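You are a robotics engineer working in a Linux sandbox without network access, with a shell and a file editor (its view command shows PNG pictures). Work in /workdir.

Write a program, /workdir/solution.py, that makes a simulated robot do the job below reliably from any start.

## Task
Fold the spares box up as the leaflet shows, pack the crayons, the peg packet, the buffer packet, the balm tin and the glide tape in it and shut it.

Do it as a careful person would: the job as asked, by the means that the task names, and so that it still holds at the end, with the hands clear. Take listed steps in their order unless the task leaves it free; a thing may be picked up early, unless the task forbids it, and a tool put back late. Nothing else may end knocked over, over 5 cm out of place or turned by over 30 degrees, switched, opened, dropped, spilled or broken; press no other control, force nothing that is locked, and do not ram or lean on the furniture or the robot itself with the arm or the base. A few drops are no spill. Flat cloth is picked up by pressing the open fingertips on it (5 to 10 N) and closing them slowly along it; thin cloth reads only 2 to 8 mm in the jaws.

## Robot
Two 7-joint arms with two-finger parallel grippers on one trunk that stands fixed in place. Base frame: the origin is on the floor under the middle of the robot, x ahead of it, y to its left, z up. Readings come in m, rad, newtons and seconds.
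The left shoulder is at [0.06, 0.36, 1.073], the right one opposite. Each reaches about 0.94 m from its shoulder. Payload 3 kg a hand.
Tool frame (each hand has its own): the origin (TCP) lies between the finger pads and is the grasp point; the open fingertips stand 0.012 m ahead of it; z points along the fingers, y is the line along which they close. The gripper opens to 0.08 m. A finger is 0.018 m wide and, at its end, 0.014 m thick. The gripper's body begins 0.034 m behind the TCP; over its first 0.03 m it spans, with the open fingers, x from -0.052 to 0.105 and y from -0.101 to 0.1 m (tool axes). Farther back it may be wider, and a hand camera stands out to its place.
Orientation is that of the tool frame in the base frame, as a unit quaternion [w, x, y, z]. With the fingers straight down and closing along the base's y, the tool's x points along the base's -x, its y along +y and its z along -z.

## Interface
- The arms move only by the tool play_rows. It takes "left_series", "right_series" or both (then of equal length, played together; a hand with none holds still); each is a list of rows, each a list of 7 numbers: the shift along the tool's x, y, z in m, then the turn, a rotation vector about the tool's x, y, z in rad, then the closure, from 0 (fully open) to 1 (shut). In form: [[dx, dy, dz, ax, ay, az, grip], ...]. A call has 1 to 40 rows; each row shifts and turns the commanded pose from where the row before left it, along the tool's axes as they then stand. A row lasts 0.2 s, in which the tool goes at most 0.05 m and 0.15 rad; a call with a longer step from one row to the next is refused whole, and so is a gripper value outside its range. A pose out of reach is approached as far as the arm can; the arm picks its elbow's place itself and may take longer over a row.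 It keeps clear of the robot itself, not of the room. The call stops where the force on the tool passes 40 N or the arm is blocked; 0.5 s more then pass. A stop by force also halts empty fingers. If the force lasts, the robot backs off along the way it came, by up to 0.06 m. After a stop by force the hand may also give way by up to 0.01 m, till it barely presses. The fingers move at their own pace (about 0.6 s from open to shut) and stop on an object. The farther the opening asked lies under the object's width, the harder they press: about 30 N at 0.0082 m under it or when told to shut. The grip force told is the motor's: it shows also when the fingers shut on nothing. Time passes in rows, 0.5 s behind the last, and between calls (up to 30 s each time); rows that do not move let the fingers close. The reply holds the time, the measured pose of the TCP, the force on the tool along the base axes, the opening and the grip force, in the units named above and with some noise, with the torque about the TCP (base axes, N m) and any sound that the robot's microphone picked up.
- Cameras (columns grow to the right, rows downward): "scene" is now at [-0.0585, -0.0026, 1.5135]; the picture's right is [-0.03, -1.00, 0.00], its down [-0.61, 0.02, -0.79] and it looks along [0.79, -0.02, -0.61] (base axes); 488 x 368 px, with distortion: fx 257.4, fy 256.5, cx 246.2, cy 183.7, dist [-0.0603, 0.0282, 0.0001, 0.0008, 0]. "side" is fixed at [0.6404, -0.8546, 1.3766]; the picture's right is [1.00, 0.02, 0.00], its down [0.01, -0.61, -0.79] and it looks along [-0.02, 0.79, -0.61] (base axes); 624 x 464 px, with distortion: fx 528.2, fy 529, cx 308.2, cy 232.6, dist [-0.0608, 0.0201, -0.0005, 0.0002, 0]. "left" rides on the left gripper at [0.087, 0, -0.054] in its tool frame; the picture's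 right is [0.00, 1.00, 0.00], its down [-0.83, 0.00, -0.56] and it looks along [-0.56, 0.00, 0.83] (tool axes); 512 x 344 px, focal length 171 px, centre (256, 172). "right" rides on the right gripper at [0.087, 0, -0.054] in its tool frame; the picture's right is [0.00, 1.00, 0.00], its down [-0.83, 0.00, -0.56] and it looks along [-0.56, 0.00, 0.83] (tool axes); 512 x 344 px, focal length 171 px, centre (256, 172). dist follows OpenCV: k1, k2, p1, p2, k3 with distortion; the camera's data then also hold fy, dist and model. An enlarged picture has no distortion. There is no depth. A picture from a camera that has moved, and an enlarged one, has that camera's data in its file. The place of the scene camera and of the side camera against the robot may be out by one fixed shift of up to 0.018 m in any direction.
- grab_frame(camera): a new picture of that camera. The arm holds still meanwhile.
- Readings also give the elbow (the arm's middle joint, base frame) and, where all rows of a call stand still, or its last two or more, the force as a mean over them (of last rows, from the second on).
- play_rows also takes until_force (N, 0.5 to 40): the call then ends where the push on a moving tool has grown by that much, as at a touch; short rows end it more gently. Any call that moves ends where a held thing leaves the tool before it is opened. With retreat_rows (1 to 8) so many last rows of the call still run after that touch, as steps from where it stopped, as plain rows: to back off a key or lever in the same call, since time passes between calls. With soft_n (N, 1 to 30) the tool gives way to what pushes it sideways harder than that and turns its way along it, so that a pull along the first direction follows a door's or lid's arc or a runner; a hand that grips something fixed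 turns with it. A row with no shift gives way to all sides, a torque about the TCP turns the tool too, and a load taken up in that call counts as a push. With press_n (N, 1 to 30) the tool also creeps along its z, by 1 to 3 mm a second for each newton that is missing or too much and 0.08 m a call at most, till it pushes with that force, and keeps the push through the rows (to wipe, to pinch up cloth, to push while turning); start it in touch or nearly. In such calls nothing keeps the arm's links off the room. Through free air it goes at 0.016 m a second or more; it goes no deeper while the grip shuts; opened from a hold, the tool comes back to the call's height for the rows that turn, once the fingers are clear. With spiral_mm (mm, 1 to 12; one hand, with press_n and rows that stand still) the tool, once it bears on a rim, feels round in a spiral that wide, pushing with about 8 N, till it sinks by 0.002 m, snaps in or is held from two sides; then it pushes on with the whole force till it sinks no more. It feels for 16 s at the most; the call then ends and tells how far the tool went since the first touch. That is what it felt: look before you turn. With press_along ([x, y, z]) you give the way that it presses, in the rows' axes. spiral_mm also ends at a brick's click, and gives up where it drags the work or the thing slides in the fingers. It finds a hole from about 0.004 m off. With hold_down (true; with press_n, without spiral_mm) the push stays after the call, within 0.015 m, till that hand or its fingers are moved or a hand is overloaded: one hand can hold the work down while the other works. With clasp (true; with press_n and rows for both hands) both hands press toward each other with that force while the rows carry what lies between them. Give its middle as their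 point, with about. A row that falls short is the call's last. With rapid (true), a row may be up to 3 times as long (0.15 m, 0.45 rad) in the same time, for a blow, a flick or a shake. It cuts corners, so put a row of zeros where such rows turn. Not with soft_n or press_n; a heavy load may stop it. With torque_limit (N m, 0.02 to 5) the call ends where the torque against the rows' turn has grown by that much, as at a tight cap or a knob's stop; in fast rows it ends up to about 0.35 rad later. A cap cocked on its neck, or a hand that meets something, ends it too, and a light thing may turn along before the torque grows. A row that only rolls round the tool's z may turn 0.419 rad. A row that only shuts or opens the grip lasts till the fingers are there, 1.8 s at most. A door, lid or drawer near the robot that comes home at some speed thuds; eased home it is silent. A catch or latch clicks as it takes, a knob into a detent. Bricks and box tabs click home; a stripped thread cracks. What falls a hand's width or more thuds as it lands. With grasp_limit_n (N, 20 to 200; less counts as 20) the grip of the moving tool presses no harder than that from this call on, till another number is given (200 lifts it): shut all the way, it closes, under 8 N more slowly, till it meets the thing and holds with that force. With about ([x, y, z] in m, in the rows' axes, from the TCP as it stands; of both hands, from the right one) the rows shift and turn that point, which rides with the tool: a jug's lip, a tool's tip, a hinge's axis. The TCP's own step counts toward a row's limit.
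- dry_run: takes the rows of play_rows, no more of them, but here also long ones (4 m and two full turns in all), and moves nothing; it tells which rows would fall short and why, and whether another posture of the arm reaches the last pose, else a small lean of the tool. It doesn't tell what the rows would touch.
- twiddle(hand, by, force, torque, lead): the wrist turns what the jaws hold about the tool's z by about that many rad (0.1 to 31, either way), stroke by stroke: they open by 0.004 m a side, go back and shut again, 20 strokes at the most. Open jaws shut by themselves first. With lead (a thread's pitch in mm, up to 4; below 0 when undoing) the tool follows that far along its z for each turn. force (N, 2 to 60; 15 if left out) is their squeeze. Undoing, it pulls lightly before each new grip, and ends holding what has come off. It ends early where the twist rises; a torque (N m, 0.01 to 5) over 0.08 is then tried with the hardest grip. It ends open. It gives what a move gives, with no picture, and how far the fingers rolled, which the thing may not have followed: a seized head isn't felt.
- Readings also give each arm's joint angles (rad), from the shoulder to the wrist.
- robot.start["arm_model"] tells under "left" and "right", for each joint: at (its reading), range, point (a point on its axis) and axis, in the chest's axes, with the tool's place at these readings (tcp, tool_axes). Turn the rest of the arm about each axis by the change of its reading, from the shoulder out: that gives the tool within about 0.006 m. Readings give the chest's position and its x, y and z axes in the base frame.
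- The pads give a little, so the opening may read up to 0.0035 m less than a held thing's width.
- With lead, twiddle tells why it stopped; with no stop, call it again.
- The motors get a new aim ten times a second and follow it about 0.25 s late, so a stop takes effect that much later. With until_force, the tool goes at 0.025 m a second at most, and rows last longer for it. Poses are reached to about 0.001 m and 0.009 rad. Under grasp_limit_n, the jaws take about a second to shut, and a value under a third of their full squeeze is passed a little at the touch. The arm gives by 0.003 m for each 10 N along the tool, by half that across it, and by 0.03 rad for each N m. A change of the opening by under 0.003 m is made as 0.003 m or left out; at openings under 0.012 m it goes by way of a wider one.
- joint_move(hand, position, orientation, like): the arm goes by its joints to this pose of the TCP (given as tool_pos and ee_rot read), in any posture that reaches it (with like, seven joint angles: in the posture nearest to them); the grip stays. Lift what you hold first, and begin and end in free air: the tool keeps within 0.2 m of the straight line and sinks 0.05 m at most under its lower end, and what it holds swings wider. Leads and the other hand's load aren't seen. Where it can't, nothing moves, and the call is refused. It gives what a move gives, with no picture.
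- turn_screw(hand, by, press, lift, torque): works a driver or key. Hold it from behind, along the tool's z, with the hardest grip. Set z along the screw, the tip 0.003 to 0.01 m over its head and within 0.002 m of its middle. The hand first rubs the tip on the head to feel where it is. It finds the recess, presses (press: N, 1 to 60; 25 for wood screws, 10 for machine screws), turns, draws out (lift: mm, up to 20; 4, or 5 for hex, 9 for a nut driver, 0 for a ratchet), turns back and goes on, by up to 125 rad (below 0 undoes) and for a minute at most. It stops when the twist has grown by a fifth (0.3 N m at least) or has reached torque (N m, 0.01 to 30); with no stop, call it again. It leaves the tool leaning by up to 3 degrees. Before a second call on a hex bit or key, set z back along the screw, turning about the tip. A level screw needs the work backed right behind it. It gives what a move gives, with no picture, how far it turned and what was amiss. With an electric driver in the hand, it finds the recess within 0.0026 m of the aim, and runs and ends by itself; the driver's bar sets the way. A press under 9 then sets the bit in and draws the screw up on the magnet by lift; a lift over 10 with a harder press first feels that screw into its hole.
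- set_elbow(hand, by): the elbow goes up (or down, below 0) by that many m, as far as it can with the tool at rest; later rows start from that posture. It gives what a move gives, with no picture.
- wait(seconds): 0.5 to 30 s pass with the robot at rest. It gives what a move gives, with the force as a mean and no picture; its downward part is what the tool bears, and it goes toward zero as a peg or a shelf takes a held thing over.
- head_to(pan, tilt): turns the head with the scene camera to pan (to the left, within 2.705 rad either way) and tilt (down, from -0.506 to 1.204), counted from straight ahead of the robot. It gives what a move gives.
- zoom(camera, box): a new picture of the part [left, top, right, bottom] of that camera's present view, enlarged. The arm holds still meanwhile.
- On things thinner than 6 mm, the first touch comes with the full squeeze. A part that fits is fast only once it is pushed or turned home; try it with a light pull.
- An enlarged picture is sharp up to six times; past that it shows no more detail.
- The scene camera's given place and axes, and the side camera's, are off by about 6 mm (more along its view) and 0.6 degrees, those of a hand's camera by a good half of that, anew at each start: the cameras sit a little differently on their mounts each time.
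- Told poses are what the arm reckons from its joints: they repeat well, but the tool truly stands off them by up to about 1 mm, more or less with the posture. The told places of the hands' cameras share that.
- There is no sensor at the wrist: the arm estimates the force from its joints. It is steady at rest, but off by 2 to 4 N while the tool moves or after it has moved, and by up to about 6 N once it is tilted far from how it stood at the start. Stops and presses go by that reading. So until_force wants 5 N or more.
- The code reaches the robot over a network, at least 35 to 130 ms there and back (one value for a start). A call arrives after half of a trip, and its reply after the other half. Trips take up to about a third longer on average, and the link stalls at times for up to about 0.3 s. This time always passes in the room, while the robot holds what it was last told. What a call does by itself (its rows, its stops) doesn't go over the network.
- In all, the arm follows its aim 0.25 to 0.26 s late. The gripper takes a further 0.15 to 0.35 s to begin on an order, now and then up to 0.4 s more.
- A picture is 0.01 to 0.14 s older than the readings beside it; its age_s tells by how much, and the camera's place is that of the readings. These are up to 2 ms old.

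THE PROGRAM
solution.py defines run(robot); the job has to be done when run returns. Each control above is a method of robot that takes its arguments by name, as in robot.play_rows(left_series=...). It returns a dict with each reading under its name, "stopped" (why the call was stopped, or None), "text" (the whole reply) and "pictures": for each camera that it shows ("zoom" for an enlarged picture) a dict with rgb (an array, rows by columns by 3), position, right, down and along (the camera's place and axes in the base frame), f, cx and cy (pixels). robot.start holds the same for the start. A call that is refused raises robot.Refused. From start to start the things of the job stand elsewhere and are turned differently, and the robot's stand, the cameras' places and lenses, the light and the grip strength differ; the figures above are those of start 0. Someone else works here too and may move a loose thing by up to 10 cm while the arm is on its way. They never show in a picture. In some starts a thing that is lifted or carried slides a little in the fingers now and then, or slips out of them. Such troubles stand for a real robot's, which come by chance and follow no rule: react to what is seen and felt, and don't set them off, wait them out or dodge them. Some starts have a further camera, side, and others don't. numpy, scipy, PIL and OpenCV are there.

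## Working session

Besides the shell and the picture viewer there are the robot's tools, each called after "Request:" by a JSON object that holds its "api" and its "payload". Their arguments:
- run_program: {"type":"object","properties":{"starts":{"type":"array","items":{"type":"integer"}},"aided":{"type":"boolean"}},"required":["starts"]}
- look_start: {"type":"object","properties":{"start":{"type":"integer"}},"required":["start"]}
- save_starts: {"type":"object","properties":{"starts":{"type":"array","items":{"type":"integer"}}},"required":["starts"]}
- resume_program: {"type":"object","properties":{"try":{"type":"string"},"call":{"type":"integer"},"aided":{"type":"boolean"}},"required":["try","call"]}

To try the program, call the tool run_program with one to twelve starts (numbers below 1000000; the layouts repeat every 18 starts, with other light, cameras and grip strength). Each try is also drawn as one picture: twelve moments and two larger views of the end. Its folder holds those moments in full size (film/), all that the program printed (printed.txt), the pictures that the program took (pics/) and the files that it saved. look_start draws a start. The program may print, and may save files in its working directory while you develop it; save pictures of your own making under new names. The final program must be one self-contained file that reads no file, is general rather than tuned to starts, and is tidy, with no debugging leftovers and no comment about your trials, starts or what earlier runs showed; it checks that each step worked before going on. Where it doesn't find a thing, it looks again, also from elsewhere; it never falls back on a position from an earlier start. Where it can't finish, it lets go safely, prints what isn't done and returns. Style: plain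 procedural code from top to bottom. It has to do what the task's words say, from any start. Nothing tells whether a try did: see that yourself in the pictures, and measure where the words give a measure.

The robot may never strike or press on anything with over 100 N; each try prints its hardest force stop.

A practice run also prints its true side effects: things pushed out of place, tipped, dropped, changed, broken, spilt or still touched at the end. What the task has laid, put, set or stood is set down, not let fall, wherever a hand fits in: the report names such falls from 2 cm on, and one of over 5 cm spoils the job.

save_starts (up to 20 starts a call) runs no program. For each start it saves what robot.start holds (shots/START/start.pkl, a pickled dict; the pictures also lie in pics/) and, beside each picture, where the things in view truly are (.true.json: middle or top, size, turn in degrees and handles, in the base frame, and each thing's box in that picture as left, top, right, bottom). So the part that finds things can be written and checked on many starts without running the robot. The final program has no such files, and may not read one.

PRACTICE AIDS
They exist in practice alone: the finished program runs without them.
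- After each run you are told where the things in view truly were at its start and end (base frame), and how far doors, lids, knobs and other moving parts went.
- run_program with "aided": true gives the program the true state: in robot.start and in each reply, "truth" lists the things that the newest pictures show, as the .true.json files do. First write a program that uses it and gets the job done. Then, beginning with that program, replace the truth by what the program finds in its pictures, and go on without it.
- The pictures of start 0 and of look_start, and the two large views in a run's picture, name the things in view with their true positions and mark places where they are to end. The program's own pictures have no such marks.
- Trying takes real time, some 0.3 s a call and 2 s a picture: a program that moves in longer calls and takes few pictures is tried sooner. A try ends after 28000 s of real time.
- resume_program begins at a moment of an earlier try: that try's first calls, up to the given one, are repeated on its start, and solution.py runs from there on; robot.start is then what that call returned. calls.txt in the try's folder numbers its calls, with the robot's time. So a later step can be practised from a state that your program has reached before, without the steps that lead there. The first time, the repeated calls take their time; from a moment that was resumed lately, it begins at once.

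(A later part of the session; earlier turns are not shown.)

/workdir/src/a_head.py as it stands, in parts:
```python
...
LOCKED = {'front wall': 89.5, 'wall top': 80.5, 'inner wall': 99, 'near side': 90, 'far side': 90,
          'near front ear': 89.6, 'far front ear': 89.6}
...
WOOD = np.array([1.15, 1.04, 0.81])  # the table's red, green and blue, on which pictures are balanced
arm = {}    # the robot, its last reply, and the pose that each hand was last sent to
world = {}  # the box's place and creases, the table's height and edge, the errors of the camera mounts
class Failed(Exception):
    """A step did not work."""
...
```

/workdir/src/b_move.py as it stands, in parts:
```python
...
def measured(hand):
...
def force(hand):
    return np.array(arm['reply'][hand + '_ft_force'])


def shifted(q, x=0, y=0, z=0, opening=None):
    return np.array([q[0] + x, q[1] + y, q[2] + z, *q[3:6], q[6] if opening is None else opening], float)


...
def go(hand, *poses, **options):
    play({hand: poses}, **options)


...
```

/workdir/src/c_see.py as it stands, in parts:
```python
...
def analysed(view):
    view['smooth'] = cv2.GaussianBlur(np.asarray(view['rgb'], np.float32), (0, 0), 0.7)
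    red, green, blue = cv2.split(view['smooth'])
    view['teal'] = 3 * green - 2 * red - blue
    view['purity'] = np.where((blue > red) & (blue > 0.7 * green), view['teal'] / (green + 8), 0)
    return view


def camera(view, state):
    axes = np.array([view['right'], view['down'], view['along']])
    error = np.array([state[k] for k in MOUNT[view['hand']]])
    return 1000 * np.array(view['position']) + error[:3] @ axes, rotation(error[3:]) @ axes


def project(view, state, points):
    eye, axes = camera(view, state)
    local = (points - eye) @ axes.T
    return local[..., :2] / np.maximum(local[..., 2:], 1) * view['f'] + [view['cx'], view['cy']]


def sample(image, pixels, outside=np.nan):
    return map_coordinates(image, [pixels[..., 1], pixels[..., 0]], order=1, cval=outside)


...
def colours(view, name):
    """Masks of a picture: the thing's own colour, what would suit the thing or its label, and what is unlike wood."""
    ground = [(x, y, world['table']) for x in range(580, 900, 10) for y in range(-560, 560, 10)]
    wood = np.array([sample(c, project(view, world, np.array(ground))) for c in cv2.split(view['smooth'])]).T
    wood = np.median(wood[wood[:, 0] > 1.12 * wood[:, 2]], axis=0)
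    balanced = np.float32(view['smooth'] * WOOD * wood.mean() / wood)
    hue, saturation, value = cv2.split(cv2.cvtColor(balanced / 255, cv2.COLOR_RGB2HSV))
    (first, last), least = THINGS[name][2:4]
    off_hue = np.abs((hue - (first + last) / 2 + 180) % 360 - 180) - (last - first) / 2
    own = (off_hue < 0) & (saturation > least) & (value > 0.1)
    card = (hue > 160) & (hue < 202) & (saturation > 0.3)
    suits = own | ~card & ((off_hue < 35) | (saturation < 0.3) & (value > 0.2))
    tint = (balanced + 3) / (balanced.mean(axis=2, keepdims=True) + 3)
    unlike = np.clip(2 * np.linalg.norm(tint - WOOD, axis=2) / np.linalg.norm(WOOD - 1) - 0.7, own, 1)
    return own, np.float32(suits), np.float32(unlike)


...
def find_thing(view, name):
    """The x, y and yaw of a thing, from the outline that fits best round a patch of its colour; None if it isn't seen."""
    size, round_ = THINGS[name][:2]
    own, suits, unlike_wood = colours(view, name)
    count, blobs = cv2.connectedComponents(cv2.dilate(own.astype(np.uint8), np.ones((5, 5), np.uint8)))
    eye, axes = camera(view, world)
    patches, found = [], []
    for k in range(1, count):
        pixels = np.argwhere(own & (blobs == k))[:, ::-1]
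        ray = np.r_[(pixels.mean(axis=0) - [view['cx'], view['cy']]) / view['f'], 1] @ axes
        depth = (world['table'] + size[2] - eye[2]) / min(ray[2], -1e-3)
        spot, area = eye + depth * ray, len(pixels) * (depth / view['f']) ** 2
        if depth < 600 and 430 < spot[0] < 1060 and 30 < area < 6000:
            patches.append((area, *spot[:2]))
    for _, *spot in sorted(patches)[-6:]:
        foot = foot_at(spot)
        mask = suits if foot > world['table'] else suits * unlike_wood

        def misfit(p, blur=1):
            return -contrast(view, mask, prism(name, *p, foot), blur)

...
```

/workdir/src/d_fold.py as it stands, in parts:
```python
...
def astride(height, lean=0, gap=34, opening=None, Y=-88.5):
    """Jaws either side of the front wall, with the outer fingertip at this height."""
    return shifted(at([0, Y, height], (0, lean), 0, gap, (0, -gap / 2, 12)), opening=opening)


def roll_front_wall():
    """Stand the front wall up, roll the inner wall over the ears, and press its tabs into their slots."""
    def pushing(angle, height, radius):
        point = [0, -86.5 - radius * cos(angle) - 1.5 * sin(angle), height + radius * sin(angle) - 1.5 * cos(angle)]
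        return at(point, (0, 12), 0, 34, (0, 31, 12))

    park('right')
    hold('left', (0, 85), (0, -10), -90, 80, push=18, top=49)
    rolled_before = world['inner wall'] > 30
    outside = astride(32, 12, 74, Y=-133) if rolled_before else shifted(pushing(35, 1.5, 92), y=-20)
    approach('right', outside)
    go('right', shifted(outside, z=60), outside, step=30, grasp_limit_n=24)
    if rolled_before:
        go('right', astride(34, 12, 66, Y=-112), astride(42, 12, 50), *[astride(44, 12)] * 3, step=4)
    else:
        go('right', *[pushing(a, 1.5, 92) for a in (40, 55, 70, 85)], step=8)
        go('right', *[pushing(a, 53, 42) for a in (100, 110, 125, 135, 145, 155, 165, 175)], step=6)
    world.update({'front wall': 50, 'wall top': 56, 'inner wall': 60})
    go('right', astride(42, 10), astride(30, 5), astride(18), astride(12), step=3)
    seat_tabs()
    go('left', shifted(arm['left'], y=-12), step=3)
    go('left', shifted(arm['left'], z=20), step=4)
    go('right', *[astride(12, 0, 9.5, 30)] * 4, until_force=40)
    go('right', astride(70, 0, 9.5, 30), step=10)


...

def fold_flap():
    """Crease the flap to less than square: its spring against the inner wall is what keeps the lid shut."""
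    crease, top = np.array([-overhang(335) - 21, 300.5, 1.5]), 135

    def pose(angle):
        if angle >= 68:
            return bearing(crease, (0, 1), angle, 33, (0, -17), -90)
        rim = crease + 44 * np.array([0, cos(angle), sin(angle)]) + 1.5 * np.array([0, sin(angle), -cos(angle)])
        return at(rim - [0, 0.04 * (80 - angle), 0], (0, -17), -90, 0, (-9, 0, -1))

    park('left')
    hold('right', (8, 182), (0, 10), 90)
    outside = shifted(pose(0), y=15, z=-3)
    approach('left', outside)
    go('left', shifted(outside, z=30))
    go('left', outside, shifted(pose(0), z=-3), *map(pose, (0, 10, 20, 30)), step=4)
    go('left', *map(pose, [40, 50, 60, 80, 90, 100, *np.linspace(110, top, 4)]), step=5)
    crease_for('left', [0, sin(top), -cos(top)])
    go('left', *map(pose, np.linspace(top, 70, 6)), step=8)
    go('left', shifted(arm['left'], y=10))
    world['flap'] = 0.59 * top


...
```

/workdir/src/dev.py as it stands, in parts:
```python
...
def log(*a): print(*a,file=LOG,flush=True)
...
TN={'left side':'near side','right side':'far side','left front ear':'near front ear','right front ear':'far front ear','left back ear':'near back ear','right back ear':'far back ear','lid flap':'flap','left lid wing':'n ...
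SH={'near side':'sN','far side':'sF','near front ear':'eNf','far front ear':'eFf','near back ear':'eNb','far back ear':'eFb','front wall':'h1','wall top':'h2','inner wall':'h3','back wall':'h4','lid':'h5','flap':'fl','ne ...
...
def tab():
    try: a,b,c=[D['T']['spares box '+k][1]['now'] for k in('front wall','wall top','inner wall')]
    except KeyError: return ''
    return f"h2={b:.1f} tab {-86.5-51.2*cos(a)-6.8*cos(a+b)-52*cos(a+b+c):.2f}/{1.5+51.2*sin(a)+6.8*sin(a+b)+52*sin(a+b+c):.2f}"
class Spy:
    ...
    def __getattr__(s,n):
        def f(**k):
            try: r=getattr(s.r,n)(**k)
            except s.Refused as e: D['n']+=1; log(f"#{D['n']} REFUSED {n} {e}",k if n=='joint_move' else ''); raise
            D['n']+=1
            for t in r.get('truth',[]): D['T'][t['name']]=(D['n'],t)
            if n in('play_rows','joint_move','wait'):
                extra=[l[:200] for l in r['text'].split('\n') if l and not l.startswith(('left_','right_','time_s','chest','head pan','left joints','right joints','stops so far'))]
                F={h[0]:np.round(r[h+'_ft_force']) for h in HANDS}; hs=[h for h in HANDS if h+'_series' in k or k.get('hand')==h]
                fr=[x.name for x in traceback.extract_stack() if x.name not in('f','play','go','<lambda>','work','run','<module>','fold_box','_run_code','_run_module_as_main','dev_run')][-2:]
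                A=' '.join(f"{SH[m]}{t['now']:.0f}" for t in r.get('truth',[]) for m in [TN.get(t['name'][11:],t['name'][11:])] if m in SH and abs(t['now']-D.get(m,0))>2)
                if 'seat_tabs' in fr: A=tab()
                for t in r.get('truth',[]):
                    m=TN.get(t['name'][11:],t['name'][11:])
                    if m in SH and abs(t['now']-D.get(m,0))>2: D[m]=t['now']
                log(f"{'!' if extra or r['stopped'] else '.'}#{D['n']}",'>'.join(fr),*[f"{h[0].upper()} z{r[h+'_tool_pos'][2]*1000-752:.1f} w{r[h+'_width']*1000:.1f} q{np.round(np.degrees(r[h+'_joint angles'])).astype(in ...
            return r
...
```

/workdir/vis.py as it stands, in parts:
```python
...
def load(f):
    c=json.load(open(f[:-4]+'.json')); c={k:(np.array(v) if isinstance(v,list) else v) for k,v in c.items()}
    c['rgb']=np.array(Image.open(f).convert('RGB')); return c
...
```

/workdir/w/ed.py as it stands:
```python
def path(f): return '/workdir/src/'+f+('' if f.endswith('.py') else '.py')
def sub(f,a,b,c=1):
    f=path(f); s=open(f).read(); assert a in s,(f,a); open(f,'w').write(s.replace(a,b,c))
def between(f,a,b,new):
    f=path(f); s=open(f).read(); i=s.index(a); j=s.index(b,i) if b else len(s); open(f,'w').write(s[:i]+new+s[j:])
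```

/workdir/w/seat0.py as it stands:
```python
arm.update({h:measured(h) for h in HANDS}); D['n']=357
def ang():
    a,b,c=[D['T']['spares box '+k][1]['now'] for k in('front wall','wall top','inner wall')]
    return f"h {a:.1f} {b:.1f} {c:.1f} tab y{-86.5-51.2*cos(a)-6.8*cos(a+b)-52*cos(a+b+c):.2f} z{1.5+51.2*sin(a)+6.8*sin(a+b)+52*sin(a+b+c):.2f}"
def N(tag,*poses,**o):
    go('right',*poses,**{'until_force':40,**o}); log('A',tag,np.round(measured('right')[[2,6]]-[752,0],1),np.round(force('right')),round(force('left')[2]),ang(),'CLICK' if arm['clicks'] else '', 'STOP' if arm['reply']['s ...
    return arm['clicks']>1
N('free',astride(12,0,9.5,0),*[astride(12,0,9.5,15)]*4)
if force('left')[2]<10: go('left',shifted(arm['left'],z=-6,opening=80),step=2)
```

```bash
cd /workdir && ./N $(ls runs | sort | tail -1) 357 460 150 | sed -e 's/q\[[^]]*\]//g' -e 's/seat_tabs>nudge//'
```

```text
.#358 R z10.7 w15.6  F [-0 1 7] [1 3 -1] h189 h3104 h271 eNf90 eFf90 eFb88 eNb86 sN92
.#359 L z46.8 w79.8  F [-2 1 16] [2 2 -2] 
.#360  R z10.7 w28.1  F [-2 1 16] [0 -3 1] h2=70.7 tab -61.65/6.93
.#361  R z10.4 w20.9  F [-2 1 16] [1 -2 -1] h2=72.5 tab -67.39/4.61
.#362  R z10.9 w15.9  F [-2 1 16] [2 2 -1] h2=73.0 tab -72.79/3.39
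.#363  R z10.9 w9.2  F [-2 -0 15] [2 -3 0] h2=69.7 tab -80.21/3.06
.#364  R z13.7 w9.7  F [-2 2 15] [2 -5 -1] h2=69.4 tab -79.86/3.09
.#365  R z13.2 w10.8  F [-3 2 15] [1 -0 -1] h2=70.0 tab -79.30/3.04
.#366  R z12.5 w11.5  F [-2 0 15] [-0 -4 0] h2=70.4 tab -79.82/2.99
.#367  R z12.5 w12.0  F [-3 1 15] [1 -4 -0] h2=70.5 tab -80.18/2.97
.#368  R z12.3 w12.9  F [-2 2 15] [0 -4 1] h2=70.5 tab -80.18/2.97
.#369  R z12.3 w13.3  F [-3 3 16] [1 -6 1] h2=70.5 tab -80.09/2.97
.#370  R z12.0 w12.9  F [-2 1 15] [1 -3 1] h2=70.4 tab -80.18/2.98
.#371  R z12.4 w12.0  F [-3 2 16] [3 -4 0] h2=70.3 tab -80.19/2.99
.#372  R z13.0 w11.0  F [-2 2 16] [-0 -2 -0] h2=70.3 tab -80.19/2.99
!#373  R z13.6 w11.5  F [-2 -0 6] [2 1 -0] h2=69.5 tab -78.68/3.12 stopped in row 3 (right hand): the held thin
.#374  L z47.0 w80.0  F [-2 -0 16] [1 1 0] h2=69.5 tab -80.13/3.08
.#375  R z14.3 w9.2  F [-2 1 17] [2 3 -0] h2=69.6 tab -80.22/3.07
.#376  R z10.3 w11.3  F [-1 0 16] [1 3 2] h2=69.8 tab -77.68/3.15
.#377  R z10.2 w11.3  F [-1 0 16] [-2 0 10] h2=69.8 tab -77.86/3.13
.#378  R z10.2 w11.3  F [-0 0 15] [-5 2 16] h2=69.9 tab -77.94/3.11
.#379  R z10.2 w11.3  F [0 -0 15] [-9 1 23] h2=69.9 tab -77.85/3.12
.#380  R z10.1 w11.3  F [0 -0 15] [-11 -0 31] h2=70.0 tab -77.85/3.11
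.#381  R z11.6 w9.2  F [-1 2 16] [1 2 -3] h2=69.4 tab -80.13/3.09
.#382  R z11.7 w9.2  F [2 -1 15] [2 -4 0] h2=69.5 tab -80.13/3.08
.#383  R z14.3 w10.8  F [1 -0 16] [0 3 -2] h2=69.7 tab -77.68/3.16
!#384  R z14.3 w10.3  F [-1 1 4] [-1 1 -1] h2=69.8 tab -79.03/3.07 stopped in row 2 (right hand): the held thing
.#385  L z46.8 w79.8  F [-0 2 13] [-1 1 -1] h2=69.8 tab -78.94/3.07
.#386  R z14.0 w11.0  F [0 1 12] [-0 -2 -1] h2=70.3 tab -79.74/3.01
.#387  R z13.1 w11.7  F [-0 1 12] [-0 -5 0] h2=70.5 tab -80.18/2.97
.#388  R z12.7 w12.4  F [-0 2 13] [2 -4 -1] h2=70.5 tab -80.18/2.97
.#389  R z12.7 w13.1  F [-1 2 12] [1 -4 2] h2=70.5 tab -80.18/2.97
.#390  R z12.7 w12.6  F [-0 1 12] [-0 -2 1] h2=70.3 tab -80.10/2.99
.#391  R z13.2 w11.7  F [-1 2 13] [-0 -2 -2] h2=70.3 tab -80.19/2.99
.#392  R z14.0 w10.8  F [-2 1 12] [2 -1 -0] h2=70.2 tab -80.10/3.00
!#393  R z14.4 w9.2  F [0 1 4] [-1 -2 0] h2=68.9 tab -80.15/3.14 stopped in row 3 (right hand): the held thing 
.#394  L z46.9 w79.8  F [-0 0 15] [1 -1 1] h2=68.8 tab -80.16/3.15
.#395  R z13.6 w9.2  F [0 -0 15] [2 3 -1] h2=68.2 tab -80.18/3.21
.#396  R z11.8 w9.2  F [1 -1 14] [-1 2 8] h2=68.5 tab -80.17/3.18
.#397  R z11.7 w9.2  F [1 -1 14] [-4 1 16] h2=68.7 tab -80.25/3.16
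.#398  R z11.7 w9.2  F [1 -1 14] [-7 -0 23] h2=68.9 tab -80.25/3.15
.#399  R z11.6 w9.2  F [2 -0 14] [-10 -1 29] h2=69.5 tab -80.13/3.08
!#400  R z10.2 w9.2  F [2 -1 3] [-0 0 4] h2=70.1 tab -80.11/3.03 stopped in row 2 (right hand): F at 60 N (the r
.#401  L z47.0 w80.0  F [2 -0 13] [0 0 3] h2=70.1 tab -80.20/3.03
.#402  R z10.3 w9.2  F [2 -2 14] [1 0 -2] h2=70.1 tab -80.20/3.01
.#403  R z13.2 w12.6  F [2 -1 14] [-2 3 -1] h2=69.9 tab -75.78/3.29
.#404  R z13.6 w12.6  F [2 -1 14] [1 1 1] h2=69.8 tab -76.68/3.21
.#405  R z13.1 w13.1  F [2 0 14] [1 -2 2] h2=69.8 tab -77.31/3.17
.#406  R z13.0 w13.6  F [1 -0 14] [2 -2 0] h2=69.7 tab -77.95/3.13
.#407  R z12.4 w13.8  F [1 0 14] [1 -4 -0] h2=69.4 tab -78.87/3.12
.#408  R z11.9 w13.3  F [1 -0 14] [2 -4 1] h2=69.7 tab -80.21/3.06
.#409  R z12.2 w12.9  F [1 -0 14] [1 -3 1] h2=69.7 tab -80.21/3.06
.#410  R z12.3 w12.0  F [1 -0 15] [1 -2 0] h2=69.7 tab -80.21/3.06
.#411  R z12.9 w11.3  F [1 0 14] [0 -2 -1] h2=69.7 tab -79.85/3.06
!#412  R z12.9 w10.8  F [-0 -1 4] [-0 1 -0] h2=69.8 tab -79.49/3.06 stopped in row 3 (right hand): the held thi
.#413  L z46.8 w79.8  F [-2 -1 15] [0 1 -0] h2=69.9 tab -79.48/3.05
.#414  R z14.5 w10.6  F [-2 0 15] [-1 4 -2] h2=70.0 tab -79.02/3.05
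.#415  R z10.3 w10.3  F [-1 -1 15] [-0 3 4] h2=70.2 tab -79.11/3.03
.#416  R z10.1 w10.3  F [-1 -1 14] [-4 2 11] h2=70.4 tab -79.10/3.02
.#417  R z10.1 w10.3  F [-0 -1 14] [-7 1 19] h2=70.9 tab -78.99/2.96
.#418  R z10.0 w10.3  F [-0 -1 14] [-7 0 25] h2=71.5 tab -78.97/2.90
.#419  R z9.9 w10.3  F [0 -1 14] [-10 -1 32] h2=72.0 tab -78.95/2.85
.#420  R z11.8 w9.2  F [-2 1 15] [1 3 -4] h2=71.3 tab -80.15/2.89
.#421  R z11.1 w9.2  F [1 -1 13] [1 -2 -1] h2=70.9 tab -80.17/2.94
.#422  R z14.5 w10.6  F [-0 -0 14] [0 2 -2] h2=69.5 tab -78.68/3.12
.#423  R z14.7 w11.3  F [-0 -0 14] [1 -1 0] h2=69.5 tab -78.68/3.12
.#424  R z14.0 w12.2  F [-0 0 15] [-0 -3 0] h2=69.4 tab -78.69/3.13
.#425  R z13.7 w11.7  F [-0 0 15] [1 -4 2] h2=69.6 tab -80.13/3.07
.#426  R z13.5 w12.6  F [-0 0 15] [0 -5 1] h2=69.7 tab -80.12/3.06
.#427  R z13.1 w13.3  F [-2 0 14] [-1 -3 4] h2=69.9 tab -80.20/3.04
.#428  R z13.3 w12.9  F [-2 0 14] [1 -4 1] h2=69.8 tab -80.21/3.05
.#429  R z13.6 w11.7  F [-2 1 14] [1 -4 -0] h2=69.7 tab -80.12/3.06
.#430  R z14.4 w11.5  F [-2 1 14] [-0 -4 0] h2=69.7 tab -79.58/3.06
.#431  R z14.3 w11.0  F [-2 1 14] [2 1 1] h2=69.8 tab -79.12/3.07
!#432  R z14.4 w9.2  F [-0 -0 4] [3 -0 -1] h2=70.1 tab -80.20/3.01 stopped in row 3 (right hand): the held thing
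.#433  L z46.6 w79.6  F [-2 0 15] [2 -0 -0] h2=70.0 tab -80.20/3.03
.#434  R z14.3 w9.2  F [-1 0 14] [-3 -2 14] h2=69.9 tab -80.11/3.04
.#435  R z14.3 w9.2  F [-0 -0 14] [-6 -3 20] h2=70.0 tab -80.20/3.03
.#436  R z14.2 w9.2  F [0 0 14] [-9 -4 28] h2=70.2 tab -80.19/3.00
!#437  R z10.3 w9.2  F [0 1 3] [1 -2 -2] h2=70.3 tab -80.19/3.00 stopped in row 2 (right hand): F at 45 N (the r
.#438  L z46.7 w79.6  F [-2 1 15] [1 -2 -1] h2=70.1 tab -80.20/3.03
.#439  R z10.8 w9.2  F [-2 -0 16] [3 -3 -1] h2=70.1 tab -80.20/3.01
.#440  R z13.5 w10.8  F [-2 0 16] [-1 1 -0] h2=69.7 tab -77.86/3.14
!#441  R z13.7 w10.3  F [-1 -0 5] [0 1 0] h2=69.7 tab -79.04/3.08 stopped in row 1 (right hand): the held thing 
.#442  L z46.6 w79.8  F [-2 0 15] [1 1 0] h2=69.8 tab -78.94/3.07
.#443  R z14.1 w11.3  F [-2 -0 15] [-1 -4 0] h2=70.3 tab -79.83/3.00
.#444  R z13.6 w11.7  F [-2 -0 15] [2 -4 0] h2=70.4 tab -80.09/2.98
.#445  R z12.9 w12.4  F [-2 0 15] [2 -5 1] h2=70.4 tab -80.18/2.98
.#446  R z12.6 w13.1  F [-1 -0 14] [0 -4 2] h2=70.4 tab -80.18/2.98
.#447  R z13.0 w12.4  F [-2 0 15] [-0 -3 0] h2=70.1 tab -80.11/3.01
.#448  R z13.8 w11.5  F [-2 -0 15] [1 -5 -0] h2=70.0 tab -80.20/3.03
.#449  R z13.8 w10.8  F [-2 0 15] [0 -4 -0] h2=69.9 tab -80.20/3.04
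!#450  R z14.5 w9.2  F [-1 1 5] [1 0 1] h2=69.1 tab -80.24/3.13 stopped in row 3 (right hand): the held thing le
.#451  L z46.6 w79.4  F [1 -1 13] [1 0 2] h2=69.0 tab -80.24/3.13
.#452  R z14.0 w9.2  F [0 0 13] [1 2 -2] h2=68.2 tab -80.18/3.21
.#453  R z12.7 w9.2  F [1 -1 13] [-4 -2 13] h2=68.5 tab -80.26/3.18
.#454  R z12.6 w9.2  F [1 -1 13] [-7 -2 20] h2=68.5 tab -80.17/3.18
.#455  R z12.6 w9.2  F [2 -0 12] [-10 -4 27] h2=68.8 tab -80.16/3.15
.#456  R z12.6 w9.2  F [0 0 13] [1 0 4] h2=69.1 tab -80.24/3.13
.#457  R z12.4 w9.2  F [0 -1 13] [2 -1 5] h2=69.3 tab -80.14/3.10
.#458  R z14.0 w12.6  F [-1 1 14] [-0 4 1] h2=70.0 tab -75.68/3.31
.#459  R z14.0 w13.3  F [-0 0 14] [0 -1 2] h2=69.9 tab -75.87/3.29
.#460  R z13.7 w13.1  F [-0 0 13] [1 -1 0] h2=69.6 tab -77.41/3.17
```

```bash
cd /workdir && ./N 088_start17 460 700 190 | sed -e 's/q\[[^]]*\]//g' -e 's/seat_tabs>nudge//' | grep -v ' L z' | awk '{print}' | sed -E 's/F \[[^]]*\] //; s/stopped in row.*hand\): //; s/the held thing.*/HL/; s/  */ /g' | awk '{ if (match($0,/h2=[0-9.]+/)) h=substr($0,RSTART+3,RLENGTH-3)+0; if (h>70.9) print }' | tail -70 | cut -c1-100
```

```text
.#473 R z9.9 w10.6 [-9 -5 26] h2=71.9 tab -78.95/2.86
.#474 R z11.9 w9.2 [0 2 -3] h2=71.1 tab -80.16/2.91
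.#528 R z9.8 w10.6 [-8 -4 26] h2=71.6 tab -78.97/2.90
.#564 R z9.9 w10.3 [-9 -3 26] h2=71.2 tab -78.98/2.93
.#582 R z10.0 w10.6 [-7 -2 24] h2=71.6 tab -78.97/2.90
.#583 R z9.9 w10.6 [-10 -3 32] h2=72.6 tab -78.93/2.80
.#584 R z11.6 w9.2 [2 2 -2] h2=71.6 tab -80.14/2.87
.#585 R z11.1 w9.2 [-0 -1 -1] h2=71.0 tab -80.16/2.93
.#601 R z9.8 w10.3 [-11 -2 26] h2=71.4 tab -78.97/2.91
.#602 R z11.5 w9.2 [1 3 -2] h2=71.2 tab -80.16/2.90
!#638 R z10.9 w9.2 [-2 2 -4] h2=80.2 tab -80.16/1.90 heard: click, click
.#639 R z10.0 w9.2 [1 -2 -0] h2=80.2 tab -80.16/1.88
.#640 R z13.4 w10.8 [0 0 0] h2=80.3 tab -78.98/1.89
.#641 R z13.4 w11.3 [1 0 1] h2=80.3 tab -79.16/1.89
.#642 R z13.2 w11.7 [1 -2 1] h2=80.4 tab -79.80/1.87
.#643 R z12.6 w12.2 [1 -5 2] h2=80.4 tab -80.16/1.86
.#644 R z12.3 w12.9 [-1 -4 3] h2=80.4 tab -80.16/1.79
.#645 R z12.7 w13.3 [1 -2 3] h2=80.4 tab -80.16/1.78
.#646 R z12.2 w12.9 [0 -4 1] h2=80.4 tab -80.16/1.78
.#647 R z12.7 w12.0 [0 -4 1] h2=80.4 tab -80.16/1.78
.#648 R z12.8 w11.3 [1 -4 0] h2=80.4 tab -80.16/1.78
!#649 R z14.0 w9.4 [-0 1 1] h2=80.3 tab -80.16/1.80 HL
.#651 R z13.5 w9.2 [-0 2 -1] h2=80.3 tab -80.25/1.85
```

```bash
cd /workdir && ./N 088_start17 628 640 220 | sed -e 's/q\[[^]]*\]//g' -e 's/seat_tabs>nudge//'; grep -E "^!" runs/088_start17/log.txt | grep -E "at [0-9]+ N" | sed -e 's/q\[[^]]*\]//g' | cut -c1-200; ls runs/088_start17 runs/088_start17/film | head -40; tail -5 runs/088_start17/calls.txt | cut -c1-300
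```

```text
.#628  R z12.6 w13.1  F [-1 1 12] [0 -4 0] h2=69.7 tab -80.21/3.06
.#629  R z12.7 w12.2  F [-0 1 12] [-2 -2 -1] h2=69.7 tab -80.21/3.06
!#630  R z15.1 w9.7  F [0 1 3] [-1 1 2] h2=68.3 tab -80.27/3.19 stopped in row 3 (right hand): the held thing left the tool
.#631  L z46.4 w79.6  F [-1 1 13] [-0 2 2] h2=68.1 tab -80.18/3.18
.#632  R z13.8 w9.4  F [-1 -0 13] [2 2 2] h2=68.0 tab -80.18/3.20
.#633  R z13.0 w9.2  F [-1 -1 13] [4 4 -2] h2=67.4 tab -80.21/3.28
.#634  R z12.7 w9.2  F [-0 -1 13] [-1 2 11] h2=67.5 tab -80.12/3.27
.#635  R z12.7 w9.2  F [0 -1 12] [-4 1 18] h2=67.7 tab -80.20/3.25
.#636  R z12.6 w9.2  F [0 -1 12] [-7 -0 25] h2=68.3 tab -80.17/3.18
.#637  R z12.2 w9.2  F [1 -1 12] [-9 -2 31] h2=70.3 tab -80.18/2.96
!#638  R z10.9 w9.2  F [-1 1 13] [-2 2 -4] h2=80.2 tab -80.16/1.90 heard: click, click
.#639  R z10.0 w9.2  F [0 -1 12] [1 -2 -0] h2=80.2 tab -80.16/1.88
.#640  R z13.4 w10.8  F [0 -1 12] [0 0 0] h2=80.3 tab -78.98/1.89
!#400 seat_tabs>nudge R z10.2 w9.2  F [ 2. -1.  3.] [-0.  0.  4.] h2=70.1 tab -80.11/3.03 stopped in row 2 (right hand): the force on the tool passed its limit at 60 N (the readings are from after the
!#437 seat_tabs>nudge R z10.3 w9.2  F [0. 1. 3.] [ 1. -2. -2.] h2=70.3 tab -80.19/3.00 stopped in row 2 (right hand): the force on the tool passed its limit at 45 N (the readings are from after the st
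!#510 seat_tabs>nudge R z10.1 w9.2  F [0. 1. 3.] [ 0. -0.  2.] h2=70.4 tab -80.19/2.99 stopped in row 2 (right hand): the force on the tool passed its limit at 73 N (the readings are from after the st
runs/088_start17:
calls.txt
film
film.png
log.txt
printed.txt
solution.py

runs/088_start17/film:
00_664s.png
01_700s.png
02_736s.png
03_736s.png
04_776s.png
05_818s.png
06_862s.png
07_909s.png
08_957s.png
09_957s.png
10_1008s.png
11_1042s.png
647 1036.8 s play_rows
648 1037.9 s play_rows
649 1039.8 s play_rows
650 1041.1 s play_rows
651 1042.2 s play_rows
```

```bash
cd /workdir && (cat w/seat0.py; cat <<'EOF'
def S(): return ' '.join(f"{SH[k]}={D['T']['spares box '+n][1]['now']:.1f}" for n,k in TN.items() if k in('near side','far side') and 'spares box '+n in D['T'])
log('A',S())
N('shut',*[astride(12,0,9.5,0)]*4,grasp_limit_n=24)
go('left',shifted(arm['left'],z=10),step=2); log('A',S())
for k in range(2):
    if N('rock+',*[astride(h,l,9.5,0) for h,l in ((14,7),(12,0))]): return
    if N('rock-',*[astride(h,l,9.5,0) for h,l in ((14,-11),(12,0))]): return
    for z in (7,4,1,-2):
        if N(f'down{z}',astride(z,0,9.5,0),step=2): return
    log('A',S())
    N('up',astride(12,0,9.5,0),*[astride(12,0,9.5,15)]*4,step=4); N('shut',*[astride(12,0,9.5,0)]*3)
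EOF
) | ./R 082_start17 'rolling' half
```

```text
082_start17 303
```

Request:
{"api": "resume_program", "payload": {"try": "082_start17", "call": 357, "aided": true}}

```text
start 17: the program ran to its end; ended at 678 s after 9 calls; force stops 1, the hardest at 40 N; side effects: spares box front is still touched; spares box inner is still touched; spares box roll is still touched; picture: runs/089_start17/film.png
truly, at the start (base frame, m): spares box middle [0.724, -0.138, 0.741], turned 12.0 degrees; crayons middle [0.616, 0.316, 0.749], turned 8.0 degrees; spares box inside top [0.723, -0.137, 0.743], turned 12.0 degrees; peg packet middle [0.777, 0.308, 0.75], turned -76.0 degrees; buffer packet middle [0.607, -0.398, 0.749], turned -118.0 degrees; balm tin middle [0.735, -0.375, 0.75], turned -75.0 degrees; glide tape middle [0.926, -0.282, 0.749], turned -57.0 degrees; spares box left front ear middle [0.628, -0.274, 0.741], turned to -0.0 degrees (shut 90.0, open 0.0); spares box left side middle [0.604, -0.164, 0.741], turned to 0.0 degrees (shut 90.0, open 0.0); spares box left lid wing middle [0.567, 0.056, 0.741], turned to 0.0 degrees (shut 90.0, open 0.0); spares box lid flap middle [0.656, 0.176, 0.741], turned to 0.0 degrees (shut 90.0, open 0.0); spares box left back ear middle [0.581, -0.055, 0.741], turned to 0.0 degrees (shut 90.0, open 0.0); spares box lid middle [0.677, 0.076, 0.741], turned to 0.0 degrees (shut 90.0, open 0.0); spares box front wall middle [0.747, -0.248, 0.741], turned to -0.0 degrees (shut 90.0, open 0.0); spares box wall top middle [0.753, -0.276, 0.741], turned to -0.0 degrees (shut 90.0, open 0.0); spares box inner wall middle [0.759, -0.304, 0.741], turned to -0.0 degrees (shut 90.0, open 0.0)
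truly, at the end (base frame, m): spares box middle [0.571, -0.117, 0.742], turned 2.0 degrees; crayons middle [0.616, 0.316, 0.749], turned 8.0 degrees; spares box inside top [0.571, -0.116, 0.743], turned 2.0 degrees; peg packet middle [0.777, 0.308, 0.75], turned -76.0 degrees; buffer packet middle [0.607, -0.398, 0.749], turned -118.0 degrees; balm tin middle [0.735, -0.375, 0.75], turned -75.0 degrees; glide tape middle [0.926, -0.282, 0.749], turned -57.0 degrees; spares box front wall middle [0.574, -0.204, 0.767], turned to 89.9 degrees (shut 90.0, open 0.0); spares box inner wall middle [0.574, -0.197, 0.769], turned to 100.4 degrees (shut 90.0, open 0.0); spares box wall top middle [0.574, -0.2, 0.793], turned to 80.0 degrees (shut 90.0, open 0.0); spares box back wall middle [0.567, -0.005, 0.742], turned to -0.0 degrees (shut 90.0, open 0.0); spares box left front ear middle [0.508, -0.203, 0.766], turned to 89.6 degrees (shut 90.0, open 0.0); spares box right front ear middle [0.641, -0.198, 0.766], turned to 89.6 degrees (shut 90.0, open 0.0); spares box right back ear middle [0.635, -0.03, 0.766], turned to 86.1 degrees (shut 90.0, open 0.0); spares box left back ear middle [0.501, -0.034, 0.766], turned to 85.8 degrees (shut 90.0, open 0.0); spares box left side middle [0.475, -0.121, 0.767], turned to 91.4 degrees (shut 90.0, open 0.0)
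truly, parts that move: spares box left front ear turns from 90 (shut) to 0 (open) degrees: -0 at the start, -0 to 89.6 on the way, 89.6 at the end; spares box left side turns from 90 (shut) to 0 (open) degrees: 0 at the start, 0 to 91.7 on the way, 91.4 at the end; spares box left lid wing turns from 90 (shut) to 0 (open) degrees: 0 at the start, 0 to 0 on the way, 0 at the end; spares box lid flap turns from 90 (shut) to 0 (open) degrees: 0 at the start, 0 to 0 on the way, 0 at the end; spares box left back ear turns from 90 (shut) to 0 (open) degrees: 0 at the start, 0 to 86.9 on the way, 85.8 at the end; spares box lid turns from 90 (shut) to 0 (open) degrees: 0 at the start, 0 to 0 on the way, 0 at the end; spares box front wall turns from 90 (shut) to 0 (open) degrees: -0 at the start, -0 to 90 on the way, 89.9 at the end; spares box wall top turns from 90 (shut) to 0 (open) degrees: -0 at the start, -0 to 80 on the way, 80 at the end
```

```bash
cd /workdir && ./M '^A|FAILED'
```

```text
== runs/089_start17
A free [10.7 15.6] [ 1. 3. -1.] 7 h 89.4 70.7 103.6 tab y-74.94 z3.33 
A sN=91.7
A shut [11.9 9.2] [ 2. -1. -2.] 16 h 90.0 69.6 110.4 tab y-80.13 z3.07 
A sN=91.7
A rock+ [11.4 9.2] [ 0. 0. -2.] 1 h 90.0 69.9 110.1 tab y-80.11 z3.04 
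A rock- [11.2 9.2] [ 0. -1. -1.] 1 h 90.0 70.6 109.5 tab y-80.18 z2.96 
A down7 [10.5 9.2] [-3. -2. 10.] 1 h 90.0 70.8 109.3 tab y-80.17 z2.94 
A down4 [10.4 9.2] [-5. -3. 17.] 1 h 90.0 71.5 108.6 tab y-80.14 z2.86 
A down1 [9.1 9.2] [-8. -4. 22.] 1 h 89.9 80.0 100.4 tab y-80.17 z1.89 CLICK 
```

```bash
cd /workdir && python3 - <<'EOF'
s=open('src/d_fold.py').read()
a=s.index('    seat_tabs()\n'); b=s.index('def fold_flap():')
s=s[:a]+'''    arm['clicks'] = 0
    walk_tabs()
    go('left', shifted(arm['left'], y=-12), step=3)
    go('left', shifted(arm['left'], z=20), step=4)
    seat_tabs()
    go('right', *[astride(12, 0, 9.5, 30)] * 4, until_force=40)
    go('right', astride(70, 0, 9.5, 30), step=10)


def walk_tabs():
    """Close the jaws on the two walls; rocking them walks the tabs over the floor to their slots."""
    def nudge(*poses, **options):
        go('right', *poses, until_force=40, **options)
        if arm['reply']['stopped']:
            go('left', shifted(holder, z=1.5), step=2, until_force=30)

    holder = arm['left'].copy()
    for gap in (28, 22, 16):
        nudge(*[astride(11, 0, gap)] * 3)
    for stroke in range(18):
        gap = max(measured('right')[6] - 4, 9.5)
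        nudge(astride(11, 0, gap, 0), astride(14, 7, gap, 0), astride(11, 0, gap, 0), grasp_limit_n=24 if stroke < 6 else 32)
        if measured('right')[6] < 10.2:
            return
    raise Failed('the inner wall does not come upright')


def seat_tabs():
    """Rock the double wall and push it down, till both tabs have clicked."""
    for attempt in range(8):
        rocking = [astride(height, lean, 9.5, 0) for height, lean in ((14, 7), (11, 0), (14, -11), (11, 0))]
        go('right', *rocking, until_force=40, grasp_limit_n=22)
        for height in range(7, -10, -2):
            if arm['clicks'] < 2 and force('right')[2] < 28 + attempt:
                go('right', astride(height, 0, 9.5, 0), step=2, until_force=25)
        if arm['clicks'] > 1:
            world.update(LOCKED, latched=True)
            return
        go('right', astride(11, 0, 9.5, 0), *[astride(11, 0, 9.5, 15)] * 4, step=4, until_force=40)
        go('right', *[astride(11, 0, 9.5, 0)] * 3, until_force=40)


'''+s[b:]
open('src/d_fold.py','w').write(s)
s=open('src/dev.py').read()
s=s.replace("if 'seat_tabs' in fr: A=tab()","if 'seat_tabs' in fr or 'walk_tabs' in fr: A=tab()")
open('src/dev.py','w').write(s)
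EOF
python3 w/tt.py '06[345]*' '070*' 2>&1 | tail -50; cat w/sh.py
```

```text
063_start4/thing06_419.pkl peg packet look 5.4 0.71
063_start4/thing09_442.pkl buffer packet near 47.3 0.24
064_start4/thing05_420.pkl peg packet look 5.1 0.71
064_start4/thing12_457.pkl buffer packet near 36.8 0.28
064_start4/thing20_494.pkl glide tape near 12.7 0.74
065_start10/thing32_426.pkl peg packet look 6.9 0.67
065_start10/thing39_463.pkl buffer packet near 1.2 0.5
065_start3/thing39_464.pkl buffer packet near 60.4 0.32
065_start3/thing49_513.pkl glide tape near 5.5 0.71
070_start0/thing27_424.pkl crayons look 0.3 0.57
070_start0/thing38_501.pkl balm tin box 5.1 0.75
070_start0/thing45_540.pkl crayons box 5.2 0.7
070_start0/thing49_540.pkl glide tape box 5.1 0.69
070_start0/thing51_544.pkl crayons box 6.1 0.71
070_start0/thing55_544.pkl glide tape box 6.0 0.69
070_start10/thing30_445.pkl peg packet look 7.7 0.68
070_start10/thing37_484.pkl buffer packet near 1.4 0.56
070_start3/thing49_582.pkl buffer packet near 60.5 0.31
FALSE 063_start4/view01_347.pklright crayons [ 601.7 -404.9   96.1] 0.41 
FALSE 063_start4/view02_371.pklright crayons [ 601.9 -404.8   96.3] 0.41 
FALSE 065_start0/view01_28.pklright crayons [ 619.2 -395.4   74.2] 0.41 
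FALSE 065_start10/view01_28.pklright crayons [ 649.2 -414.8   46.8] 0.39 
FALSE 065_start17/view01_28.pklright crayons [ 606.8 -385.8   62.7] 0.42 
FALSE 065_start3/view01_28.pklright crayons [ 590.3 -395.4   65. ] 0.42 
FALSE 070_start0/view01_28.pklright crayons [ 622.9 -395.2   59. ] 0.39 
FALSE 070_start10/view01_28.pklright crayons [ 635.6 -427.9   63.2] 0.4 
FALSE 070_start17/view01_28.pklright crayons [ 597.8 -404.9   64.6] 0.43 
FALSE 070_start3/view01_28.pklright crayons [ 599.5 -377.1   63.6] 0.42 
('box', 'balm tin') 15/15 err 2.6 max 5.1 ang 0 score min 0.63
('box', 'buffer packet') 15/15 err 2.5 max 4.3 ang 5 score min 0.69
('box', 'crayons') 15/15 err 3.3 max 6.1 ang 2 score min 0.69
('box', 'glide tape') 14/14 err 3.3 max 6.0 ang 0 score min 0.63
('box', 'peg packet') 15/15 err 2.7 max 3.9 ang 3 score min 0.70
('far', 'balm tin') 10/10 err 2.5 max 4.1 ang 0 score min 0.81
('far', 'buffer packet') 10/10 err 1.9 max 3.4 ang 1 score min 0.83
('far', 'crayons') 10/10 err 2.5 max 4.0 ang 2 score min 0.61
('far', 'glide tape') 20/20 err 2.7 max 4.2 ang 0 score min 0.77
('far', 'peg packet') 8/10 err 4.8 max 7.4 ang 3 score min 0.43
('look', 'balm tin') 10/10 err 1.9 max 3.3 ang 0 score min 0.87
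('look', 'buffer packet') 8/8 err 1.5 max 2.1 ang 2 score min 0.73
('look', 'crayons') 11/11 err 1.5 max 3.5 ang 1 score min 0.57
('look', 'glide tape') 23/23 err 2.2 max 3.6 ang 0 score min 0.62
('look', 'peg packet') 12/12 err 3.8 max 7.7 ang 8 score min 0.67
('near', 'balm tin') 10/10 err 1.3 max 2.0 ang 0 score min 0.94
('near', 'buffer packet') 4/8 err 1.0 max 1.4 ang 1 score min 0.50
('near', 'crayons') 11/11 err 1.1 max 1.9 ang 2 score min 0.72
('near', 'glide tape') 20/21 err 2.2 max 5.5 ang 0 score min 0.69
('near', 'peg packet') 17/17 err 1.4 max 2.6 ang 2 score min 0.85
import pickle,sys,numpy as np,cv2
exec(open('/workdir/src/a_head.py').read()+open('/workdir/src/c_see.py').read())
rows=[]
for f in sys.argv[1:]:
    d=pickle.load(open(f,'rb')); v=analysed(d['view']); world.update(d['world']); t=d['true']; n=d['name']
    own,su,un=colours(v,n); un=su*un if t["centre"][2]-t["size"][2]/2<.7415 else su
    im=np.asarray(v['rgb']).copy()
    q=np.r_[np.array(t['centre'][:2])*1000,t['yaw']]
    P=project(v,world,prism(n,*q,t['centre'][2]*1000-t['size'][2]*500))
    c=P.mean(0).astype(int); r=max(int(np.ptp(P,axis=0).max()*0.9),30)
    def crop(a): 
        a=cv2.copyMakeBorder(a,300,300,300,300,cv2.BORDER_CONSTANT)
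        return cv2.resize(a[c[1]-r+300:c[1]+r+300,c[0]-r+300:c[0]+r+300],(240,240),interpolation=cv2.INTER_CUBIC)
    a=crop(im); b=crop(np.dstack([own*255,un*255,un*255]).astype(np.uint8))
    h=cv2.convexHull(((P-c+r+.5)*120/r-.5).astype(np.float32)).astype(int); cv2.polylines(b,[h],True,(255,0,255),1)
    rows.append(np.vstack([a,b]))
cv2.imwrite('/workdir/w/a.png',np.hstack(rows)[...,::-1])
```

```bash
cd /workdir && python3 w/sh.py runs/063_start4/thing09_442.pkl runs/064_start4/thing12_457.pkl runs/065_start3/thing39_464.pkl runs/070_start3/thing49_582.pkl runs/065_start10/thing39_463.pkl runs/064_start4/thing20_494.pkl
```

```text
(no output)
```

View /workdir/w/a.png

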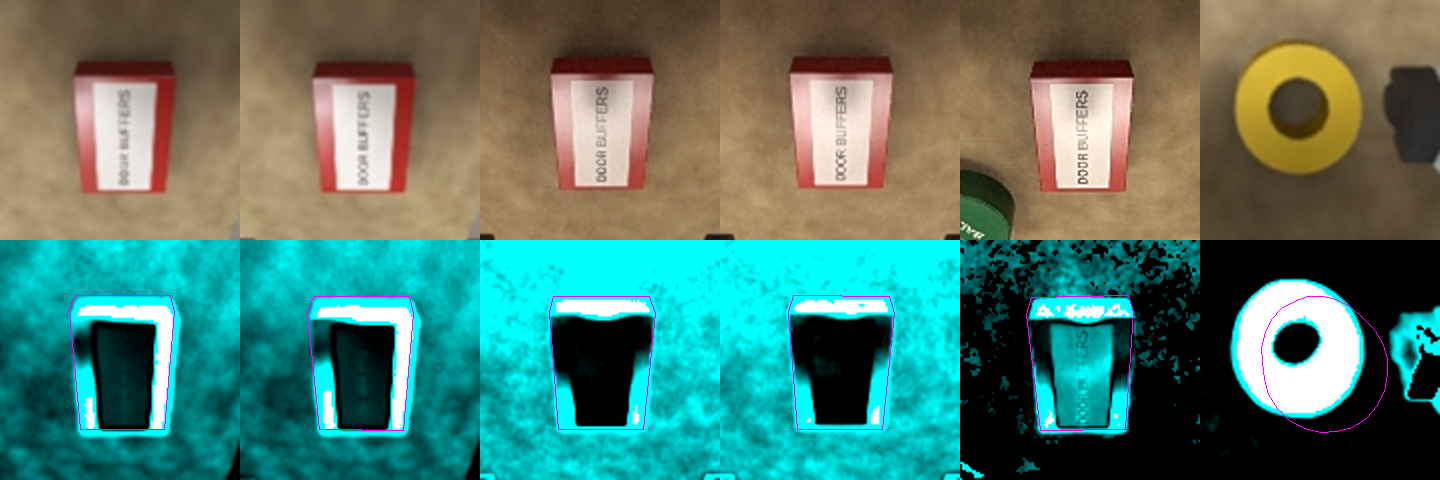

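```bash
cd /workdir && python3 - <<'EOF'
import pickle,numpy as np,cv2
exec(open('/workdir/src/a_head.py').read()+open('/workdir/src/c_see.py').read())
ims=[]
for f in ('runs/065_start3/thing39_464.pkl','runs/063_start4/thing09_442.pkl'):
    d=pickle.load(open(f,'rb')); v=analysed(d['view']); world.update(d['world'])
    im=np.asarray(v['rgb']).copy()
    g=np.array([(x, y, world['table']) for x in range(580, 900, 10) for y in range(-560, 560, 10)])
    for p in project(v,world,g):
        if 0<=p[0]<511 and 0<=p[1]<343: im[int(p[1]),int(p[0])]=(255,0,255)
    ims.append(im)
cv2.imwrite('w/a.png',np.hstack(ims)[...,::-1])
EOF
```

```text
(no output)
```

View /workdir/w/a.png

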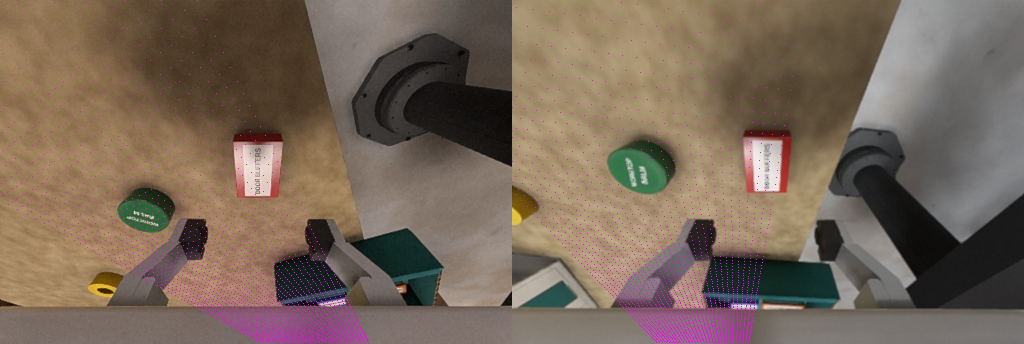

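```bash
cd /workdir && python3 - <<'EOF'
exec(open('w/ed.py').read())
f='src/c_see.py'
s=open(f).read()
old=s[s.index("    ground = [(x, y, world['table']) for x in range(580"):s.index("    balanced = ")]
new='''    pixels = np.mgrid[0:512:6, 0:290:6].reshape(2, -1).T  # below these rows the gripper's body shows
    x, y, _ = ground(view, pixels, world['table']).T
    wood = sample_colours = view['smooth'][pixels[:, 1], pixels[:, 0]]
    wood = np.median([128 * WOOD, *wood[(x > 560) & (x < 1000) & (np.abs(y) < 600) & (wood[:, 0] > 1.15 * wood[:, 2])]], axis=0)
'''.replace('sample_colours = ','')
s=s.replace(old,new)
s=s.replace('''def sample(image, pixels''','''def ground(view, pixels, height):
    """Where the lines of sight through these pixels come down to this height."""
    eye, axes = camera(view, world)
    rays = (pixels - [view['cx'], view['cy']]) / view['f'] @ axes[:2] + axes[2]
    return eye + rays * (height - eye[2]) / np.minimum(rays[..., 2:], -1e-3)


def sample(image, pixels''')
old=s[s.index("        ray = np.r_[(pixels.mean"):s.index("        if depth < 600")]
s=s.replace(old,'''        spot = ground(view, pixels.mean(axis=0), world['table'] + size[2])
        depth = (spot - eye) @ axes[2]
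        area = len(pixels) * (depth / view['f']) ** 2
''')
open(f,'w').write(s)
EOF
python3 w/tt.py '06[345]*' '070*' '082*' 2>&1 | tail -50
```

```text
063_start4/thing06_419.pkl peg packet look 5.4 0.72
064_start4/thing05_420.pkl peg packet look 5.2 0.71
064_start4/thing20_494.pkl glide tape near 12.7 0.74
065_start10/thing32_426.pkl peg packet look 6.9 0.67
065_start3/thing49_513.pkl glide tape near 5.9 0.79
070_start0/thing27_424.pkl crayons look 0.3 0.58
070_start0/thing38_501.pkl balm tin box 5.1 0.74
070_start0/thing45_540.pkl crayons box 5.3 0.71
070_start0/thing49_540.pkl glide tape box 5.0 0.69
070_start0/thing51_544.pkl crayons box 6.1 0.71
070_start0/thing55_544.pkl glide tape box 5.8 0.69
070_start10/thing30_445.pkl peg packet look 7.7 0.68
082_start17/thing31_748.pkl glide tape box 5.2 0.68
082_start17/thing37_752.pkl glide tape box 5.5 0.64
FALSE 063_start4/view01_347.pklright crayons [ 601.7 -405.    96.2] 0.41 
FALSE 063_start4/view01_347.pklright peg packet [851.6 297.4  82.7] 0.36 
FALSE 063_start4/view02_371.pklright crayons [ 601.7 -404.9   95.9] 0.41 
FALSE 065_start0/view01_28.pklright crayons [ 622.9 -395.3   60.4] 0.39 
FALSE 065_start10/view01_28.pklright crayons [ 648.1 -414.    49.6] 0.39 
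FALSE 065_start17/view01_28.pklright crayons [ 606.8 -385.8   62.7] 0.41 
FALSE 065_start3/view01_28.pklright crayons [ 590.3 -395.3   65. ] 0.42 
FALSE 070_start0/view01_28.pklright crayons [ 625.7 -374.    71.7] 0.4 
FALSE 070_start10/view01_28.pklright crayons [ 635.4 -427.9   62.9] 0.4 
FALSE 070_start17/view01_28.pklright crayons [ 612.  -390.8   49.5] 0.35 
FALSE 070_start3/view01_28.pklright crayons [ 599.4 -377.1   63.5] 0.43 
FALSE 082_start17/view01_277.pklright crayons [ 600.9 -407.5   63.2] 0.4 
FALSE 082_start17/view02_303.pklright crayons [ 600.8 -407.6   63. ] 0.41 
('box', 'balm tin') 18/18 err 2.5 max 5.1 ang 0 score min 0.62
('box', 'buffer packet') 18/18 err 2.5 max 4.2 ang 5 score min 0.69
('box', 'crayons') 18/18 err 3.2 max 6.1 ang 2 score min 0.69
('box', 'glide tape') 17/17 err 3.7 max 5.8 ang 0 score min 0.63
('box', 'peg packet') 18/18 err 2.7 max 4.6 ang 4 score min 0.71
('far', 'balm tin') 12/12 err 2.4 max 4.1 ang 0 score min 0.81
('far', 'buffer packet') 12/12 err 2.0 max 3.4 ang 1 score min 0.84
('far', 'crayons') 12/12 err 2.4 max 4.0 ang 2 score min 0.62
('far', 'glide tape') 24/24 err 2.6 max 4.2 ang 0 score min 0.76
('far', 'peg packet') 10/12 err 5.9 max 10.1 ang 4 score min 0.43
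('look', 'balm tin') 11/11 err 1.9 max 3.2 ang 0 score min 0.87
('look', 'buffer packet') 9/9 err 1.4 max 2.0 ang 2 score min 0.73
('look', 'crayons') 12/12 err 1.5 max 3.4 ang 1 score min 0.58
('look', 'glide tape') 25/25 err 2.3 max 4.0 ang 0 score min 0.64
('look', 'peg packet') 13/13 err 3.7 max 7.7 ang 8 score min 0.67
('near', 'balm tin') 11/11 err 1.3 max 2.1 ang 0 score min 0.94
('near', 'buffer packet') 9/9 err 1.0 max 2.0 ang 1 score min 0.92
('near', 'crayons') 12/12 err 1.1 max 2.3 ang 1 score min 0.72
('near', 'glide tape') 22/23 err 1.9 max 5.9 ang 0 score min 0.74
('near', 'peg packet') 18/18 err 1.4 max 2.6 ang 2 score min 0.85
```

```bash
cd /workdir && ./B vis && python3 -c "import ast;ast.parse(open('solution.py').read())"
```

```text
(no output)
```

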